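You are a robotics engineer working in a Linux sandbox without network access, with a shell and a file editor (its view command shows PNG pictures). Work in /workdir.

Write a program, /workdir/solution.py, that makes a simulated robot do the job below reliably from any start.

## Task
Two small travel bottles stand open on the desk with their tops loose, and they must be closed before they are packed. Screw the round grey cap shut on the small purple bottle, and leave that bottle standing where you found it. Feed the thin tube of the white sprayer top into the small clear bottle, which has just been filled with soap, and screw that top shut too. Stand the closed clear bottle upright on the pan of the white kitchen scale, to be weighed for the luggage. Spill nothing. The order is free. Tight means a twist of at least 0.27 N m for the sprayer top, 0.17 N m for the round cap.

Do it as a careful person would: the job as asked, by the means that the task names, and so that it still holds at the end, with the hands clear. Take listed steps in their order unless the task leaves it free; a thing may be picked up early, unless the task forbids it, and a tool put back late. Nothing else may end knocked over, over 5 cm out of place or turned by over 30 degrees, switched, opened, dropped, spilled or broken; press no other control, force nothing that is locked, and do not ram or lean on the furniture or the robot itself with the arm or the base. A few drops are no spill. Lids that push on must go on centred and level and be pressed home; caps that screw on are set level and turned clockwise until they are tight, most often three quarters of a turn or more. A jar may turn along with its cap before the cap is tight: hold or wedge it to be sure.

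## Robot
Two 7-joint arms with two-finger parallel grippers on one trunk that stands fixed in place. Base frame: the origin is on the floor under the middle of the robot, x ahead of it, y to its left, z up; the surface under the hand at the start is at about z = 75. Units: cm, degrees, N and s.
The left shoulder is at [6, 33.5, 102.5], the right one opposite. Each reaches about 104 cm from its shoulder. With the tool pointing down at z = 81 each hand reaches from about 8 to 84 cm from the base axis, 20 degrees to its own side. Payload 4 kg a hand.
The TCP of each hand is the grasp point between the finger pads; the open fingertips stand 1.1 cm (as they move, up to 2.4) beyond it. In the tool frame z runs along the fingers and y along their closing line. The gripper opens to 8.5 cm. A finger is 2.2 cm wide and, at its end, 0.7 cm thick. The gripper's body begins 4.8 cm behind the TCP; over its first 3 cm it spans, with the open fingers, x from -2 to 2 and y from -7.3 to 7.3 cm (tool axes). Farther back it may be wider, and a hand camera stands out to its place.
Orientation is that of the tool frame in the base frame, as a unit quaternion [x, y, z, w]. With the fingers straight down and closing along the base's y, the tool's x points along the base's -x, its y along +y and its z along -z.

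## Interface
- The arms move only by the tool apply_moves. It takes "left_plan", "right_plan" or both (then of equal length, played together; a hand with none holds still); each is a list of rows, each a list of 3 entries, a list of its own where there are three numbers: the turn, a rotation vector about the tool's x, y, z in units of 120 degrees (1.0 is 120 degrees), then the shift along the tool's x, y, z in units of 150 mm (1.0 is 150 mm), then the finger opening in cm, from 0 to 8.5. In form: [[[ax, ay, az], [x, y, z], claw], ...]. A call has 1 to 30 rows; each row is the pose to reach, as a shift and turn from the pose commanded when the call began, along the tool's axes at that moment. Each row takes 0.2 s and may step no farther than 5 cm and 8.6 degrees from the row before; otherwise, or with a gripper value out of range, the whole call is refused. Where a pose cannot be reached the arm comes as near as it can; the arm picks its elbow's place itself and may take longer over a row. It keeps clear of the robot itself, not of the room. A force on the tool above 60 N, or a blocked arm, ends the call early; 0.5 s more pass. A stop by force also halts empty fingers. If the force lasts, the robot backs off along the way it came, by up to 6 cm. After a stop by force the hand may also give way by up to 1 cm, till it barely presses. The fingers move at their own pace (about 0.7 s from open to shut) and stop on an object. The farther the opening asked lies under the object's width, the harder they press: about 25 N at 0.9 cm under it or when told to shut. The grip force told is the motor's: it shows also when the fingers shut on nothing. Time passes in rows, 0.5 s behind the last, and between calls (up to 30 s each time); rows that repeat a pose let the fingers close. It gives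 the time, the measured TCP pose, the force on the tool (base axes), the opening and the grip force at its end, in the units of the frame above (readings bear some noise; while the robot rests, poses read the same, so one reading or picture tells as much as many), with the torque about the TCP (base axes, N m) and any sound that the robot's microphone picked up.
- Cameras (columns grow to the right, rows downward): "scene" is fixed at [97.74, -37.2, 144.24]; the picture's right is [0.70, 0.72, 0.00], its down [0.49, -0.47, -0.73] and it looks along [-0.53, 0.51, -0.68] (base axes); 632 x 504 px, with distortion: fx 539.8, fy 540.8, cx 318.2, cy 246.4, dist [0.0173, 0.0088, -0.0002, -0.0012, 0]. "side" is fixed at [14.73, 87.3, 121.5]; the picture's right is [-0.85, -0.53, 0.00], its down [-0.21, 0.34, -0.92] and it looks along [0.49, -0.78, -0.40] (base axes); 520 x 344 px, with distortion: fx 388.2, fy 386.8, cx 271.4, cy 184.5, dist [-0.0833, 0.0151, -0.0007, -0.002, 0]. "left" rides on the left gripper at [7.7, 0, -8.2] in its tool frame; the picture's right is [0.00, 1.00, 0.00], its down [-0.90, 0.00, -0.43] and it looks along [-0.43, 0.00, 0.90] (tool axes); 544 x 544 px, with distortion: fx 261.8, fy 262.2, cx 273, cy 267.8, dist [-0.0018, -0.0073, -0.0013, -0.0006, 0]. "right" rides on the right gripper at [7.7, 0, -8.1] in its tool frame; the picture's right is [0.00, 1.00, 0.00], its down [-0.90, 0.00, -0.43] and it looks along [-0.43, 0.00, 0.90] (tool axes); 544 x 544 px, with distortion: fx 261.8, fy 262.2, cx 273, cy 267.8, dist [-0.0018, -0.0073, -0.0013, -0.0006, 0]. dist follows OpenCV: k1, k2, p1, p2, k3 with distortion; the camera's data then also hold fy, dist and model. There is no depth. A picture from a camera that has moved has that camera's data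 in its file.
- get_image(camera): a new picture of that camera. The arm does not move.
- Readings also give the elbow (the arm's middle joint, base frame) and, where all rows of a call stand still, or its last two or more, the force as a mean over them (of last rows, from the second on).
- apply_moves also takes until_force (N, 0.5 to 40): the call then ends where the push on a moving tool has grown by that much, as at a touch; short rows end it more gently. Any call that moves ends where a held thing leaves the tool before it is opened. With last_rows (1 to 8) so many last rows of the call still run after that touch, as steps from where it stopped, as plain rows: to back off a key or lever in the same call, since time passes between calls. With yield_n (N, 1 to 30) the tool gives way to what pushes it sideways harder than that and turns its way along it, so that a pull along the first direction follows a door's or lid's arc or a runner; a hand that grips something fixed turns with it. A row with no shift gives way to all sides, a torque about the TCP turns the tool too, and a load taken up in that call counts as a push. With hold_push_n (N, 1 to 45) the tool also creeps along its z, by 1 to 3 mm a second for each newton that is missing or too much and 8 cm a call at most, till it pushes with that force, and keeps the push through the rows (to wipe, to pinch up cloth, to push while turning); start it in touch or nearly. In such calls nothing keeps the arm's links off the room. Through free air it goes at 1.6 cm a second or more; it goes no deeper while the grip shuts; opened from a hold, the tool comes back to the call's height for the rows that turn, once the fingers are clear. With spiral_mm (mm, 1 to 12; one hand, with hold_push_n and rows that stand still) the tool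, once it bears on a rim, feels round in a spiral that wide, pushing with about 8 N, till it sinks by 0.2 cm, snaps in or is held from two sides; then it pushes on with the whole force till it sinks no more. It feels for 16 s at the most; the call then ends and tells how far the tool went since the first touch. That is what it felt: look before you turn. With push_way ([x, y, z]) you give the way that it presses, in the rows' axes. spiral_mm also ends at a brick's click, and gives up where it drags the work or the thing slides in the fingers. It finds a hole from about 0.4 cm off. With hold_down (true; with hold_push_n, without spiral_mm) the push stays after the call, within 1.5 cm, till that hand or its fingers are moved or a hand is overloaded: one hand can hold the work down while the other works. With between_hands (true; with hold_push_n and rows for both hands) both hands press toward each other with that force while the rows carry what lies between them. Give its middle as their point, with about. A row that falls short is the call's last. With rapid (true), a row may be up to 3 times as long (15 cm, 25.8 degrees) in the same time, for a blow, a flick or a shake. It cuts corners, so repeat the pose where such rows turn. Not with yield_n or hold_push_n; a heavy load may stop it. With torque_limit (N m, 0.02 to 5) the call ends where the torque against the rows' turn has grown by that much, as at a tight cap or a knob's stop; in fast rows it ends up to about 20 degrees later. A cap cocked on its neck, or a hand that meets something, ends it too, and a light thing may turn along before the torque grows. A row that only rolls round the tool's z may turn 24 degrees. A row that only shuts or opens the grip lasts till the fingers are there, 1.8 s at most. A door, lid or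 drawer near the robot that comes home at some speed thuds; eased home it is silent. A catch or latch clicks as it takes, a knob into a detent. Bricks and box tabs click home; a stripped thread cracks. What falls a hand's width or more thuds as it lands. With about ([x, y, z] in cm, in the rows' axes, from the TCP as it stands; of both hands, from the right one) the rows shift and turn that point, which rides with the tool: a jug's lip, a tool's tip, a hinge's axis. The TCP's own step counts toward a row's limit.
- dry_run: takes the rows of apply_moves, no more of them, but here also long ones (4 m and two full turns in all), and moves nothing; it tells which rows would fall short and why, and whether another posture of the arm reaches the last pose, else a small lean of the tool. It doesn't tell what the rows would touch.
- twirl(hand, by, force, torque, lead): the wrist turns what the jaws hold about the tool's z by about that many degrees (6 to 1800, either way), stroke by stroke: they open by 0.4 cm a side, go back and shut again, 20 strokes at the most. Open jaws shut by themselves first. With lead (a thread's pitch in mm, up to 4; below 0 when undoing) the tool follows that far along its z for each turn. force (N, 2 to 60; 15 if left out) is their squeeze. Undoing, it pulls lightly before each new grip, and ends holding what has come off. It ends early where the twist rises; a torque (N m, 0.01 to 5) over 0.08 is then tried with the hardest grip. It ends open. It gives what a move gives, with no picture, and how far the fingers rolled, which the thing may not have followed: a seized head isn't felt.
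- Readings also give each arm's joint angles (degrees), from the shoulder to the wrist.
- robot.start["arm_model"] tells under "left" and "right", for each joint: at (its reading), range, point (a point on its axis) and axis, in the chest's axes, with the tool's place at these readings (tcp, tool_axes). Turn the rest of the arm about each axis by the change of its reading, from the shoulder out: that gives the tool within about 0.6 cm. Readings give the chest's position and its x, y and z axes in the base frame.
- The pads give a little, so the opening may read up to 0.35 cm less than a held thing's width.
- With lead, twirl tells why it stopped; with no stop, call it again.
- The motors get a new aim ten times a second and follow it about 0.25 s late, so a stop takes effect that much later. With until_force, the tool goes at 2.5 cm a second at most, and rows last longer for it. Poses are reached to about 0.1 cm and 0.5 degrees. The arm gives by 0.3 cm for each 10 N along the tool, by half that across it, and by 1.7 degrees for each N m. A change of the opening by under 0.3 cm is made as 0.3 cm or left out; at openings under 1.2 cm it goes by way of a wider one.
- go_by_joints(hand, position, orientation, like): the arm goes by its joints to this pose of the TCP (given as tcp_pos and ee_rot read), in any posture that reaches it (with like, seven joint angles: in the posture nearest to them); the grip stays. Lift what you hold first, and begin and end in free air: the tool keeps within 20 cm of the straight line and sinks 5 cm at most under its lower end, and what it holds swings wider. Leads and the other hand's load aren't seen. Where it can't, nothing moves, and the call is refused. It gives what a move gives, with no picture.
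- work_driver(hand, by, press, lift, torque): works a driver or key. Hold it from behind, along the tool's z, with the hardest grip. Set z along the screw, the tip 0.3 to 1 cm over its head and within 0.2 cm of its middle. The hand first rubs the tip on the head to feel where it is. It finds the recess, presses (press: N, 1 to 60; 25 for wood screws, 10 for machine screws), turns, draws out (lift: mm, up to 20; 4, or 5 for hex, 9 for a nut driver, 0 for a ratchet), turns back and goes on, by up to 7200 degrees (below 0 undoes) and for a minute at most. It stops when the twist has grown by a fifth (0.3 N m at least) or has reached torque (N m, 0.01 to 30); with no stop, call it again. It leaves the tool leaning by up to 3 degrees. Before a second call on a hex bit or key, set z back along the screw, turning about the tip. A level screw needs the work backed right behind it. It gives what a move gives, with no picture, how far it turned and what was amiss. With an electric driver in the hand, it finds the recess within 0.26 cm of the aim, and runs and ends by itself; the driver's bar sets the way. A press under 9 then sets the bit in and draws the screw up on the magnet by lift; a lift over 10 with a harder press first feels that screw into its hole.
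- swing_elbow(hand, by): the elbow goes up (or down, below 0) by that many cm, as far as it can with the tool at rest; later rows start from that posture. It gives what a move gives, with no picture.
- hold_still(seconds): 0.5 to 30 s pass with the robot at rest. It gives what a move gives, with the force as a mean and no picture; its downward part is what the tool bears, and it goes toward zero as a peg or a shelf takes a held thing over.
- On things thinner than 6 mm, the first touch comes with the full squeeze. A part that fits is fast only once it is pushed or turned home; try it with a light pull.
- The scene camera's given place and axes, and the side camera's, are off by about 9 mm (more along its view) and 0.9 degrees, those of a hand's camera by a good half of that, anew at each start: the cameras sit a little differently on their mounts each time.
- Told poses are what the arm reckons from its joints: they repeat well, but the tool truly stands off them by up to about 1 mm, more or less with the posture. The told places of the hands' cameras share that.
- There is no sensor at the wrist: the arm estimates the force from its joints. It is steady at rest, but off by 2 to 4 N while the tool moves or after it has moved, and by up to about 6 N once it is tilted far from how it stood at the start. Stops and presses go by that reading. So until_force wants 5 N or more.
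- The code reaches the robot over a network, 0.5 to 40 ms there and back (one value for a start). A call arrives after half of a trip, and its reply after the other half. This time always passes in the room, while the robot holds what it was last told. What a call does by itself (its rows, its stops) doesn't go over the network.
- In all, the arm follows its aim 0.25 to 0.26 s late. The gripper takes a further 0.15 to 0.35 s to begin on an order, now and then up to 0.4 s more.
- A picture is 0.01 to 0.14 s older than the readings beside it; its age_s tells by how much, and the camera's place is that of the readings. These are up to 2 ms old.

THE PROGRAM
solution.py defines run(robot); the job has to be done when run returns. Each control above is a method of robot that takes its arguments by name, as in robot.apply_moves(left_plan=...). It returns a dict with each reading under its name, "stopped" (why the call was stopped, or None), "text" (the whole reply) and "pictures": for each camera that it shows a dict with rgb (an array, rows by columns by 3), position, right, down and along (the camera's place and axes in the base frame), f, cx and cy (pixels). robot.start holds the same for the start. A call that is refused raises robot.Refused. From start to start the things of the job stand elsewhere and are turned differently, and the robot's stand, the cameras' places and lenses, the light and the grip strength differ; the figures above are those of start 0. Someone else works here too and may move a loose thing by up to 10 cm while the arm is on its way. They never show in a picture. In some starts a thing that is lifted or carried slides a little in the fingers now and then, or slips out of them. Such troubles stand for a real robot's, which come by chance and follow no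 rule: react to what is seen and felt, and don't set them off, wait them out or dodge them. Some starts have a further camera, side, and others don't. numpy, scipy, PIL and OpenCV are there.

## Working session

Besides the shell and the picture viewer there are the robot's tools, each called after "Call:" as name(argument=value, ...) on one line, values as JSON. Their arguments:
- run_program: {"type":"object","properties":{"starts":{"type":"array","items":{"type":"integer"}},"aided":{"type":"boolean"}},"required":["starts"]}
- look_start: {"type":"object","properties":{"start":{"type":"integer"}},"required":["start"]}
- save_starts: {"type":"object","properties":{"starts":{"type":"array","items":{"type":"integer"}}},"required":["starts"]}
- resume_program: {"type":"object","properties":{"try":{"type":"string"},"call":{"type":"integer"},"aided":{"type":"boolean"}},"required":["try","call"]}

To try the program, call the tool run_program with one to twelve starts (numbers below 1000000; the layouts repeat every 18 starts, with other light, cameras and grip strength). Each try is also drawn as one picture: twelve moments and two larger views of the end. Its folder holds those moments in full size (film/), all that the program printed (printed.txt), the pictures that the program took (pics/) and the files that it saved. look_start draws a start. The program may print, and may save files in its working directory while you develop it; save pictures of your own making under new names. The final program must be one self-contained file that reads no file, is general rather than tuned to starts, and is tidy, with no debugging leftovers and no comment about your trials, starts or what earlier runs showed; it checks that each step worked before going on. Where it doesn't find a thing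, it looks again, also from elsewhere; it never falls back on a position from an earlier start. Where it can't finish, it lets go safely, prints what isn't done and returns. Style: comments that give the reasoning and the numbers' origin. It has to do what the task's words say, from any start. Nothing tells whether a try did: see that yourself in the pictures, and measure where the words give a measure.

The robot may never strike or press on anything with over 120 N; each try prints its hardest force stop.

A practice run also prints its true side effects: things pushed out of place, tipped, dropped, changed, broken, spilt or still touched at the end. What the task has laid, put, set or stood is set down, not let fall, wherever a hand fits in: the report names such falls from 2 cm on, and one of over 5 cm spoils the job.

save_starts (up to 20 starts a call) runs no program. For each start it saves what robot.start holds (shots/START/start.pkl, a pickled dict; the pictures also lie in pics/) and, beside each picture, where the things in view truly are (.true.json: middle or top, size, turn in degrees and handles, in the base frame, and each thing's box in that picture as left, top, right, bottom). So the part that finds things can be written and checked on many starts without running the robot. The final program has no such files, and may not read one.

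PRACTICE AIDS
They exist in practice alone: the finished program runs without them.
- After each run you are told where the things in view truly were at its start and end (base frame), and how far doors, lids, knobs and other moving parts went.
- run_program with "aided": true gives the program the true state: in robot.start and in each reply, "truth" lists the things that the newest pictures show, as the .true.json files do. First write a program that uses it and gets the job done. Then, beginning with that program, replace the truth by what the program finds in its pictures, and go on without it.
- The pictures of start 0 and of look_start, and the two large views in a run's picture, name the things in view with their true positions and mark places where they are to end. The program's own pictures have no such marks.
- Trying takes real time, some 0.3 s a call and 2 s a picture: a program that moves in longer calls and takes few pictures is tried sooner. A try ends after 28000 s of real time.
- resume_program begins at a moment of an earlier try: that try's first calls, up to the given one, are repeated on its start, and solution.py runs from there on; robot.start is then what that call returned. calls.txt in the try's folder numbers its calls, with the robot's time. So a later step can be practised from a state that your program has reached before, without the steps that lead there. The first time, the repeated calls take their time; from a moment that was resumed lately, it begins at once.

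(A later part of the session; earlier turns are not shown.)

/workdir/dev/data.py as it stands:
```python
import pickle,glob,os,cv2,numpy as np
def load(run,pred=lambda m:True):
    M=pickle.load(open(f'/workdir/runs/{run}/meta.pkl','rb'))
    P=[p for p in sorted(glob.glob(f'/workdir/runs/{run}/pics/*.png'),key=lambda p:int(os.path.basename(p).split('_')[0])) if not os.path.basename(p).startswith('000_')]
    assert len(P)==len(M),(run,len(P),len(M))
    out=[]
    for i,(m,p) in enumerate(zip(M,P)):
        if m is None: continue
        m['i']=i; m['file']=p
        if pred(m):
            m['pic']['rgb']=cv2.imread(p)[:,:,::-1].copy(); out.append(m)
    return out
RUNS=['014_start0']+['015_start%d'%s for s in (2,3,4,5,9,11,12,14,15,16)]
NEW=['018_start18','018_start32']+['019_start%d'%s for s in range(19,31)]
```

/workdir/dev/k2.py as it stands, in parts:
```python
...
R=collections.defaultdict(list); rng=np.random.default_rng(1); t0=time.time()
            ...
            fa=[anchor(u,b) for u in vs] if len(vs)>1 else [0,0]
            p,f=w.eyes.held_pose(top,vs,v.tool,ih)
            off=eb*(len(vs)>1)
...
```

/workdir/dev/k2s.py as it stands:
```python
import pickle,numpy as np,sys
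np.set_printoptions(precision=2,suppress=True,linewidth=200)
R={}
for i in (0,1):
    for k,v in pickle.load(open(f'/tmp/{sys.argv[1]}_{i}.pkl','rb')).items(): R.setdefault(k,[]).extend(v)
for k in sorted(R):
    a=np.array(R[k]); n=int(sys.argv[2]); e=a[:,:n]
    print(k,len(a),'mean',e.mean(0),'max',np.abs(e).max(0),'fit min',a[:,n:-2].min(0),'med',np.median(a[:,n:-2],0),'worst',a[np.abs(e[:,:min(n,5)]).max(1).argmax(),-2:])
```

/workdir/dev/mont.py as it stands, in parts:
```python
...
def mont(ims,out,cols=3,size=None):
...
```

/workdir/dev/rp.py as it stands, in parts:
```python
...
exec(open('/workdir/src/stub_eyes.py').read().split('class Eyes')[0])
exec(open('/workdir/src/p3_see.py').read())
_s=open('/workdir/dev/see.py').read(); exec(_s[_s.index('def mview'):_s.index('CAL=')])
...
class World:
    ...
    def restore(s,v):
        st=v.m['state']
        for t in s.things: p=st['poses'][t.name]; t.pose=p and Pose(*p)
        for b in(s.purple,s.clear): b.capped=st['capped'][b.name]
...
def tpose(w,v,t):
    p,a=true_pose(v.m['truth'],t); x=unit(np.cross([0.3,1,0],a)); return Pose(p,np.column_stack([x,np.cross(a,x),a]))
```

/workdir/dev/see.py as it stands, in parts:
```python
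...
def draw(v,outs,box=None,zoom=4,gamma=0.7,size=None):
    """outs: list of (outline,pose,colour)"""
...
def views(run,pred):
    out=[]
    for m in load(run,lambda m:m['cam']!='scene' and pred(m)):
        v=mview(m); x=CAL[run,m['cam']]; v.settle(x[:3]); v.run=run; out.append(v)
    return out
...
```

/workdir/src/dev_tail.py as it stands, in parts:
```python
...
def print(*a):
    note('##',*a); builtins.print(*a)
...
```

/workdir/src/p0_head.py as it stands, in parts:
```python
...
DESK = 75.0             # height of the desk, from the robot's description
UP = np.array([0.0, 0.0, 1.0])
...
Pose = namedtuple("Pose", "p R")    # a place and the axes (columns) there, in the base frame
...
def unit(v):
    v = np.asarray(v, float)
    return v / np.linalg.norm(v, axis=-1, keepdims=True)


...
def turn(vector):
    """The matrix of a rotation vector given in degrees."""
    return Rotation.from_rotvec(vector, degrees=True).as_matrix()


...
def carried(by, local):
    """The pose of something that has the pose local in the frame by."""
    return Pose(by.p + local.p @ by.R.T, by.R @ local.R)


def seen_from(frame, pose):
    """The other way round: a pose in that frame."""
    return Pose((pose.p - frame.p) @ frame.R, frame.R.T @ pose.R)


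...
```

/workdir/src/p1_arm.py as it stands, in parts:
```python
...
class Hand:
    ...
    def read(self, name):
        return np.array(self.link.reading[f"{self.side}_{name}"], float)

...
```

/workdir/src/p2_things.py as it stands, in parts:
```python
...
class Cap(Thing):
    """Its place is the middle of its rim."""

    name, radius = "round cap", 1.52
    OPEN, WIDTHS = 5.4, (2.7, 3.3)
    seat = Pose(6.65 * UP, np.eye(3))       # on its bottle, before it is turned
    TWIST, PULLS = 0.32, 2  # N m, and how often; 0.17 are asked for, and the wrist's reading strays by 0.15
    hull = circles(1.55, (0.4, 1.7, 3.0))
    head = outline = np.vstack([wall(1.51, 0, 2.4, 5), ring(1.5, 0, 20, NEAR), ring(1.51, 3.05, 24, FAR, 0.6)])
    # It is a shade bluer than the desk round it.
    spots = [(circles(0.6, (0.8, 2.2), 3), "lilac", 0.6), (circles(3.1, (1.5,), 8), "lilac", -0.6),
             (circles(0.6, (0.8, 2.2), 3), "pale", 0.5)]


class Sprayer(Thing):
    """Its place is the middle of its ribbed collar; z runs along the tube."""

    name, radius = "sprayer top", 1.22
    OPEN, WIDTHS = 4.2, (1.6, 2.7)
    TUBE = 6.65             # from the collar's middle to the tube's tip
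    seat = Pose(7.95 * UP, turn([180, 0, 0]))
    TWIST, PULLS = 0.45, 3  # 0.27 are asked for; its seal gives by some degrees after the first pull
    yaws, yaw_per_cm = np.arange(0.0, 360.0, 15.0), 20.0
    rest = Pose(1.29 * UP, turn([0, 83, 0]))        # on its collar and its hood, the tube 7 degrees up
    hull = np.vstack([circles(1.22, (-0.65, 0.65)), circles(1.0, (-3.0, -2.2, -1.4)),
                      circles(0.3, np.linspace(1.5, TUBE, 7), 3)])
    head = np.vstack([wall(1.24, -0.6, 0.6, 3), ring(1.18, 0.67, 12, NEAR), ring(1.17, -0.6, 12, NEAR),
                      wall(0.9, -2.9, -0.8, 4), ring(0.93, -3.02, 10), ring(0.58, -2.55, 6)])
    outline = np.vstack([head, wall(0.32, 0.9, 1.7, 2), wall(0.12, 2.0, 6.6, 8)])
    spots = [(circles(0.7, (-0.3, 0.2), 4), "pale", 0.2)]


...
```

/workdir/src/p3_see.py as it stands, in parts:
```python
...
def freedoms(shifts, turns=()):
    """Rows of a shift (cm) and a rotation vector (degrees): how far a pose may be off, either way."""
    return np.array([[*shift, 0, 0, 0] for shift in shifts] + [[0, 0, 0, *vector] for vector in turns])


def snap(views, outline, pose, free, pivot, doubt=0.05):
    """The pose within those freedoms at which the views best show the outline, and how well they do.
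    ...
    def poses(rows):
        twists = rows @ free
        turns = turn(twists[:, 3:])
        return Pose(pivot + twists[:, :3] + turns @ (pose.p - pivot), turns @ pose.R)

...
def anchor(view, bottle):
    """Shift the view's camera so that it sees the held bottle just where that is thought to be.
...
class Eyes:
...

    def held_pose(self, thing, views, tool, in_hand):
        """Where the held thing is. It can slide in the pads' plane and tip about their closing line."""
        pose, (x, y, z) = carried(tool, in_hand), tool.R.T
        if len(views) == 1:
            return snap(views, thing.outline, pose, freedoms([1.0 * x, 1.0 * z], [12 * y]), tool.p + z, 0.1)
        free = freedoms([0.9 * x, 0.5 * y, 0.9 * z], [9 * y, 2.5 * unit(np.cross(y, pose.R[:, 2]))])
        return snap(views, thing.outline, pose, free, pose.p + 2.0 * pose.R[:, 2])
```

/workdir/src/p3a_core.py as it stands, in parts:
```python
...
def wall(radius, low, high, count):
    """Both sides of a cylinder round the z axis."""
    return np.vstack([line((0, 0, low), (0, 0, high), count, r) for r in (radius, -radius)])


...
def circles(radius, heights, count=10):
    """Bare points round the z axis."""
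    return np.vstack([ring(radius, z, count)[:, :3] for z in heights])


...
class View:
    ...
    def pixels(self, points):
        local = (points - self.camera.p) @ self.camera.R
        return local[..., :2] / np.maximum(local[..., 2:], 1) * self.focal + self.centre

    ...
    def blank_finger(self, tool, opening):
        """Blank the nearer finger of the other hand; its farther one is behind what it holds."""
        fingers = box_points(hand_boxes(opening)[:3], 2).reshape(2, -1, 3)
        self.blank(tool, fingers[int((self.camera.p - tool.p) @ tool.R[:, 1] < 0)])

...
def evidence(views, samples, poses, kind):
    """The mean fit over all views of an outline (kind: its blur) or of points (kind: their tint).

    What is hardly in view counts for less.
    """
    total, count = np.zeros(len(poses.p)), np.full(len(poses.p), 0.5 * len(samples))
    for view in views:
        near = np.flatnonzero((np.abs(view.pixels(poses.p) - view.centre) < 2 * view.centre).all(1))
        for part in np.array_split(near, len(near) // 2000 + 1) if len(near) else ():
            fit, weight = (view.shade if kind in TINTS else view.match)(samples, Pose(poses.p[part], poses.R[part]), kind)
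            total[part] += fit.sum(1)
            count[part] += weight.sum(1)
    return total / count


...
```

View /tmp/a.png

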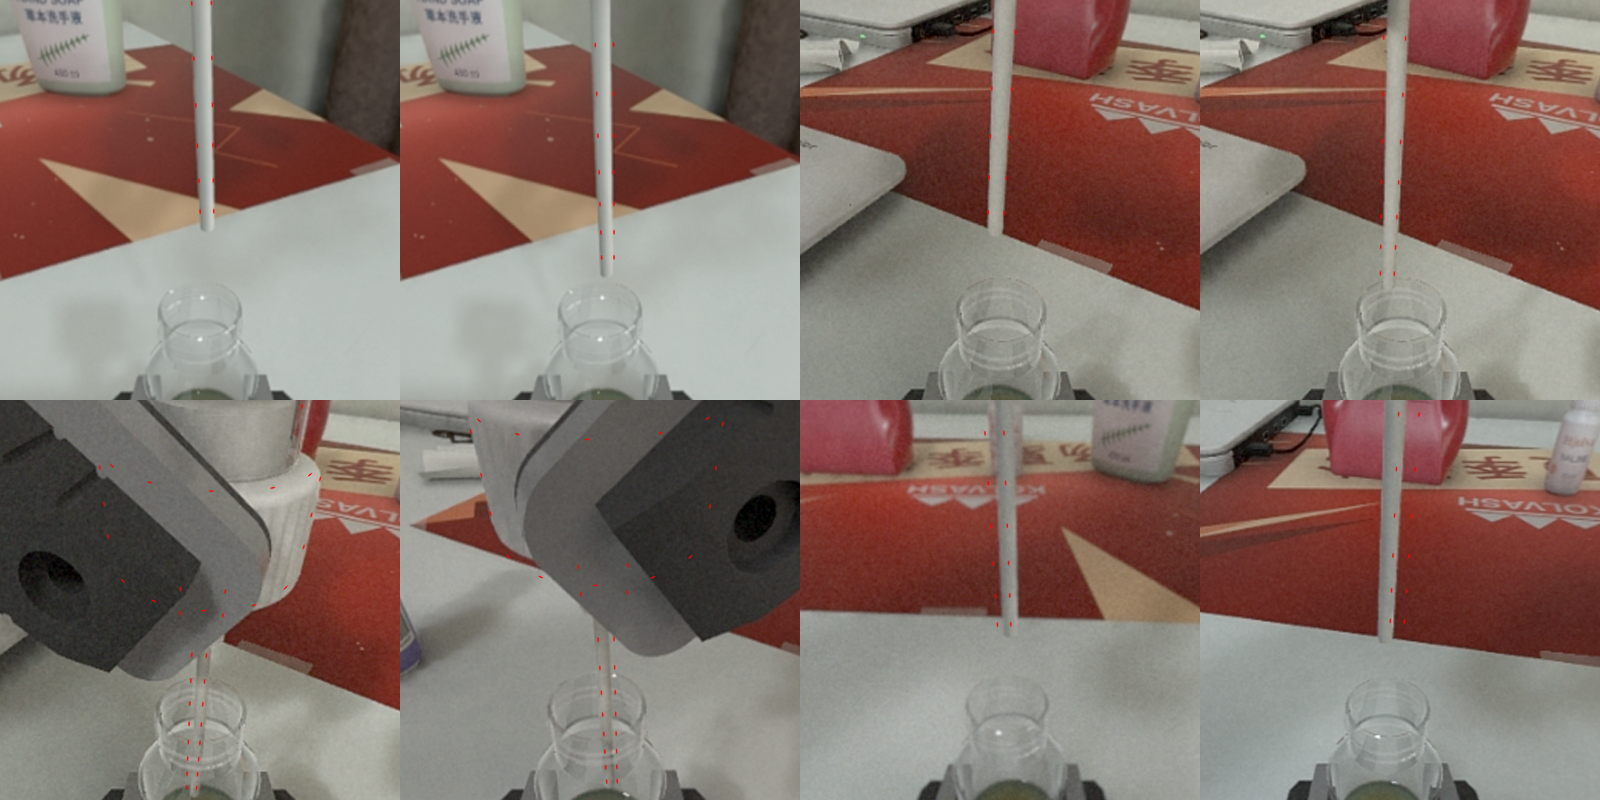

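```bash
cd /workdir; python - <<'E'
s=open('src/p3_see.py').read()
s=s[:s.index("    def held_pose")]+'''    def held_pose(self, outline, own, beside, in_hand):
        """Where the thing in the hand is, and how well it shows; it can slide and tip between the pads.

        The hand's own view tells little along its line of sight; the view from beside adds that.
        """
        pose, hinge = carried(own.tool, in_hand), own.tool.R[:, 1]
        pads = own.tool.p + own.tool.R[:, 2]
        ray = unit(np.cross(np.cross(hinge, pads - own.camera.p), hinge))
        across = np.cross(ray, hinge)
        if beside is None:
            return snap([own], outline, pose, freedoms([1.2 * across, 0.6 * ray], [12 * hinge]), pads, 0.1)
        pose, _ = snap([own], outline, pose, freedoms([1.0 * across, 0.4 * hinge], [2.0 * ray]), pads)
        pose, _ = snap([beside], outline, pose, freedoms([1.2 * ray], [12 * hinge]), pads)
        free = freedoms([0.25 * across, 0.25 * hinge, 0.25 * ray], [2.0 * hinge, 2.0 * ray])
        return snap([own, beside], outline, pose, free, pose.p + 2.0 * pose.R[:, 2], 0.02)
'''
open('src/p3_see.py','w').write(s)
s=open('src/p2_things.py').read()
s=s.replace('''    spots = [(circles(0.7, (-0.3, 0.2), 4), "pale", 0.2)]''','''    in_air = np.vstack([outline, wall(0.12, 2.0, 6.65, 14)])       # off the white desk the tube shows well
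    spots = [(circles(0.7, (-0.3, 0.2), 4), "pale", 0.2)]''')
s=s.replace("    head = outline = np.vstack([wall(1.51","    head = in_air = outline = np.vstack([wall(1.51")
open('src/p2_things.py','w').write(s)
E
sed -i 's/p,f=w.eyes.held_pose(top,vs,v.tool,ih)/p,f=w.eyes.held_pose(top.in_air,v,vs[1] if len(vs)>1 else None,ih)/' dev/k2.py
export OMP_NUM_THREADS=1; python dev/k2.py 0 & python dev/k2.py 1; wait; python dev/k2s.py k2 6
```

```text
13.072619915008545
13.29611086845398
('round cap', 1, 7) 28 mean [ 0.05 -0.   -0.17  0.23 -0.    2.96] max [0.4  0.   0.68 0.68 0.   8.86] fit min [0.27 0.   0.  ] med [0.46 0.   0.  ] worst [28. 19.]
('round cap', 2, 1) 22 mean [-0.12  0.03  0.06 -0.06  0.04  3.41] max [1.7  0.34 0.97 0.88 0.31 8.48] fit min [0.22 0.34 0.2 ] med [0.49 0.44 0.28] worst [30. 22.]
('round cap', 2, 2) 6 mean [ 0.01 -0.01 -0.06  0.44 -0.08  4.  ] max [0.09 0.12 0.19 0.97 0.13 8.43] fit min [0.5  0.37 0.27] med [0.58 0.41 0.32] worst [26. 22.]
('round cap', 2, 3) 28 mean [ 0.02  0.01 -0.02  0.09  0.    2.17] max [0.15 0.17 0.21 0.72 0.22 5.94] fit min [0.41 0.51 0.56] med [0.65 0.68 0.66] worst [24. 20.]
('sprayer top', 1, 12) 24 mean [0.03 0.   0.01 0.09 0.   2.34] max [ 0.63  0.    0.23  1.39  0.   10.62] fit min [0.17 0.   0.  ] med [0.45 0.   0.  ] worst [23. 81.]
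('sprayer top', 2, 1) 24 mean [-0.03  0.03 -0.02 -0.01  0.02  0.59] max [0.18 0.22 0.3  0.26 0.11 1.37] fit min [0.51 0.16 0.25] med [0.63 0.25 0.32] worst [22. 52.]
('sprayer top', 2, 3) 14 mean [-0.02  0.02  0.07  0.01  0.02  0.54] max [0.09 0.15 0.29 0.14 0.15 1.09] fit min [0.44 0.19 0.29] med [0.65 0.25 0.39] worst [26. 50.]
('sprayer top', 2, 4) 10 mean [0.04 0.01 0.06 0.07 0.02 0.57] max [0.2  0.12 0.36 0.27 0.12 1.  ] fit min [0.56 0.23 0.34] med [0.64 0.31 0.43] worst [21. 50.]
('sprayer top', 2, 7) 24 mean [-0.03  0.01  0.05 -0.02 -0.    0.86] max [0.43 0.17 0.18 0.55 0.16 4.73] fit min [0.66 0.22 0.33] med [0.73 0.29 0.44] worst [21. 48.]
('sprayer top', 2, 8) 24 mean [ 0.15  0.01  0.06  0.14 -0.02  2.79] max [0.79 0.17 0.39 1.32 0.23 6.44] fit min [0.31 0.19 0.34] med [0.52 0.3  0.44] worst [22. 46.]
```

```bash
cd /workdir; python - <<'E'
s=open('src/p3a_core.py').read()
s=s.replace('''    for view in views:
        near = np.flatnonzero((np.abs(view.pixels(poses.p) - view.centre) < 2 * view.centre).all(1))
''','''    size = np.linalg.norm(samples[:, :3], axis=1).max()
    for view in views:
        local = (poses.p - view.camera.p) @ view.camera.R
        near = np.flatnonzero(np.abs(local[:, :2]).max(1) < local[:, 2] + size)      # the lens takes in 45 degrees
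''')
open('src/p3a_core.py','w').write(s)
s=open('src/p3_see.py').read()
s=s.replace("snap([beside], outline","snap([own, beside], outline")
open('src/p3_see.py','w').write(s)
E
export OMP_NUM_THREADS=1; python dev/k2.py 0 & python dev/k2.py 1; wait; python dev/k2s.py k2 6
```

```text
15.174695253372192
15.196567058563232
('round cap', 1, 7) 28 mean [ 0.05 -0.   -0.17  0.23 -0.    2.96] max [0.4  0.   0.68 0.68 0.   8.86] fit min [0.27 0.   0.  ] med [0.46 0.   0.  ] worst [28. 19.]
('round cap', 2, 1) 22 mean [-0.12  0.05  0.06 -0.07  0.07  2.35] max [1.21 0.41 0.67 0.89 0.45 7.67] fit min [0.2  0.34 0.2 ] med [0.51 0.44 0.28] worst [30. 22.]
('round cap', 2, 2) 6 mean [-0.01 -0.02  0.01  0.19 -0.04  2.31] max [0.17 0.07 0.14 0.69 0.12 7.51] fit min [0.43 0.37 0.27] med [0.62 0.41 0.32] worst [19. 22.]
('round cap', 2, 3) 28 mean [ 0.03  0.01 -0.02  0.03  0.    1.46] max [0.17 0.17 0.21 0.7  0.23 5.72] fit min [0.4  0.51 0.56] med [0.66 0.68 0.66] worst [24. 20.]
('sprayer top', 1, 12) 24 mean [0.03 0.   0.01 0.09 0.   2.34] max [ 0.63  0.    0.23  1.39  0.   10.62] fit min [0.17 0.   0.  ] med [0.45 0.   0.  ] worst [23. 81.]
('sprayer top', 2, 1) 24 mean [-0.02  0.03 -0.02 -0.02  0.02  0.52] max [0.16 0.17 0.37 0.26 0.18 1.03] fit min [0.51 0.16 0.25] med [0.63 0.25 0.32] worst [28. 52.]
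('sprayer top', 2, 3) 14 mean [-0.01  0.02  0.06 -0.    0.02  0.57] max [0.08 0.15 0.29 0.2  0.15 1.3 ] fit min [0.45 0.19 0.29] med [0.65 0.25 0.39] worst [26. 50.]
('sprayer top', 2, 4) 10 mean [-0.1   0.01  0.05 -0.18  0.02  1.44] max [0.55 0.11 0.33 1.27 0.12 6.24] fit min [0.54 0.23 0.34] med [0.67 0.31 0.43] worst [21. 50.]
('sprayer top', 2, 7) 24 mean [ 0.    0.01  0.05  0.02 -0.    0.54] max [0.13 0.16 0.19 0.15 0.16 1.27] fit min [0.66 0.22 0.33] med [0.75 0.29 0.44] worst [30. 48.]
('sprayer top', 2, 8) 24 mean [ 0.01  0.01  0.05  0.01 -0.02  0.64] max [0.12 0.17 0.42 0.15 0.24 1.41] fit min [0.59 0.19 0.34] med [0.73 0.3  0.44] worst [20. 46.]
```

```bash
cd /workdir; cat > dev/k4.py <<'E'
exec(open('/workdir/dev/rp.py').read())
import collections
R=collections.defaultdict(list); rng=np.random.default_rng(1); t0=time.time()
def other(v):
    o='left' if v.m['cam']=='right' else 'right'; r=v.m['read']
    return Pose(np.array(r[o+'_tcp_pos']),Rotation.from_quat(r[o+'_ee_rot']).as_matrix()),r[o+'_opening']
for run in NEW[int(sys.argv[1])::2]:
    w=World(run,lambda m:m['tag'].startswith(('sight_stood','sight_held carry','check_top'))); V=w.views; st=int(run.split('start')[1])
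    for k,v in enumerate(V):
        w.restore(v); held=v.m['state']['held'][v.m['cam']]
        if not held or 'bottle' not in held[0]: continue
        b=w.by[held[0]]; nm=b.name+'+'*b.capped; tb=tpose(w,v,b); y=v.tool.R[:,1]; fw=unit(np.cross(y,UP)); fw*=np.sign(fw@v.tool.R[:,2]); B=np.array([fw,y,UP])
        if 'stood' in v.tag:
            tb.p[2]=DESK; p0=tb.p+fw*rng.uniform(-.3,.3); p0-=y*((p0-v.tool.p)@y)
            p,f=snap([v],b.outline,Pose(p0,np.eye(3)),freedoms([.6*fw,.3*y]),p0)
            R[('stood',nm)].append(np.r_[B@(p.p-tb.p),(tb.p-v.tool.p)@y,0,0,f,st,v.i])
        elif 'carry' in v.tag:
            ih=seen_from(v.tool,tb); T=turn([0,rng.uniform(-6,6),0]); ih=Pose(T@(ih.p-[0,0,1])+[0,0,1]+rng.uniform(-1,1,3)*[.5,0,.3],T@ih.R)
            p,f=w.eyes.held_pose(b.outline,v,None,ih)
            R[('carry',nm)].append(np.r_[B@(p.p-tb.p),0,0,np.degrees(p.R[:,2]@fw),f,st,v.i])
        else:
            u=V[k+1]; tb.p[2]=DESK; top=b.top; tt=tpose(w,u,top); b.capped=False
            eb=fw*rng.uniform(-.25,.25); b.pose=Pose(tb.p+eb,np.eye(3))
            v.blank_finger(*other(v)); u.blank_finger(*other(u))
            seat=carried(b.pose,top.seat); free=freedoms([.6*fw,.6*y,.9*UP],[8*fw,8*y])
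            c=v.camera; f1=anchor(v,b)
            p,f=snap([v],top.head,seat,freedoms([.5*y,.9*UP],[8*fw]),seat.p)
            R[('top1',nm,round(tt.p[2]-seat.p[2],1)<-0.15)].append(np.r_[B@(p.p-tt.p-eb),p.p[2]-seat.p[2],0,np.degrees(np.arccos(min(1,p.R[:,2]@seat.R[:,2]))),f,f1,st,v.i])
            v.camera=c; b.capped=True; yu=u.tool.R[:,1]
            p,f=snap([v,u],b.outline,b.pose,freedoms([.6*fw,.3*y]),b.place)
            p2,f2=snap([u],b.outline,b.pose,freedoms([.6*fw,.6*y]),b.place)
            R[('place',nm)].append(np.r_[(B@(p.p-tb.p))[:2],(B@(p2.p-tb.p))[:2],0,0,f,f2,st,v.i])
pickle.dump(dict(R),open(f'/tmp/k4_{sys.argv[1]}.pkl','wb')); print(time.time()-t0)
E
export OMP_NUM_THREADS=1; python dev/k4.py 0 & python dev/k4.py 1; wait; python dev/k2s.py k4 6
```

```text
4.708644390106201
5.554279088973999
('carry', 'clear bottle') 16 mean [ 0.13 -0.   -0.09  0.    0.   -0.66] max [0.38 0.   0.36 0.   0.   2.08] fit min [0.39] med [0.54] worst [23. 66.]
('carry', 'clear bottle+') 12 mean [ 0.18 -0.   -0.07  0.    0.   -0.8 ] max [0.37 0.   0.43 0.   0.   2.19] fit min [0.16] med [0.32] worst [26. 68.]
('place', 'clear bottle+') 25 mean [ 0.08 -0.    0.11 -0.02  0.    0.  ] max [0.43 0.14 0.28 0.23 0.   0.  ] fit min [0.32 0.42] med [0.41 0.51] worst [30. 54.]
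('place', 'purple bottle+') 14 mean [ 0.06 -0.02  0.06 -0.01  0.    0.  ] max [0.34 0.08 0.34 0.15 0.   0.  ] fit min [0.41 0.51] med [0.52 0.63] worst [30. 30.]
('stood', 'clear bottle') 28 mean [ 0.06 -0.03 -0.    0.02  0.    0.  ] max [0.22 0.21 0.   0.17 0.   0.  ] fit min [0.35] med [0.58] worst [23. 71.]
('stood', 'clear bottle+') 3 mean [-0.02  0.02 -0.   -0.02  0.    0.  ] max [0.06 0.07 0.   0.05 0.   0.  ] fit min [0.21] med [0.27] worst [21. 70.]
('stood', 'purple bottle') 14 mean [ 0.02 -0.01 -0.   -0.01  0.    0.  ] max [0.3  0.2  0.   0.14 0.   0.  ] fit min [0.67] med [0.77] worst [23. 15.]
('top1', 'clear bottle+', np.False_) 12 mean [-0.01  0.02 -0.04 -0.08  0.    0.96] max [0.11 0.12 0.38 0.43 0.   3.07] fit min [0.44 0.16] med [0.57 0.26] worst [32. 59.]
('top1', 'clear bottle+', np.True_) 13 mean [-0.03  0.01 -0.   -0.46  0.    0.64] max [0.1  0.14 0.19 0.61 0.   1.57] fit min [0.48 0.23] med [0.59 0.34] worst [21. 65.]
('top1', 'purple bottle+', np.True_) 14 mean [-0.01  0.01  0.01 -0.29  0.    0.79] max [0.1  0.1  0.2  0.46 0.   2.09] fit min [0.33 0.11] med [0.74 0.23] worst [21. 30.]
```

```bash
cd /workdir; cat > dev/k5.py <<'E'
exec(open('/workdir/dev/rp.py').read())
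ims=[]
for run in NEW:
    w=World(run,lambda m:m['tag'].startswith('carry') and m['state']['held'][m['cam']])
    for v in w.views[-1:]:
        w.restore(v); ims.append(draw(v,[(w.scale.outline,w.scale.pose,(0,0,255))],box=(0,0,544,544),size=380))
mont(ims[:12],'/tmp/a.png',4)
E
python dev/k5.py
```

```text
(no output)
```

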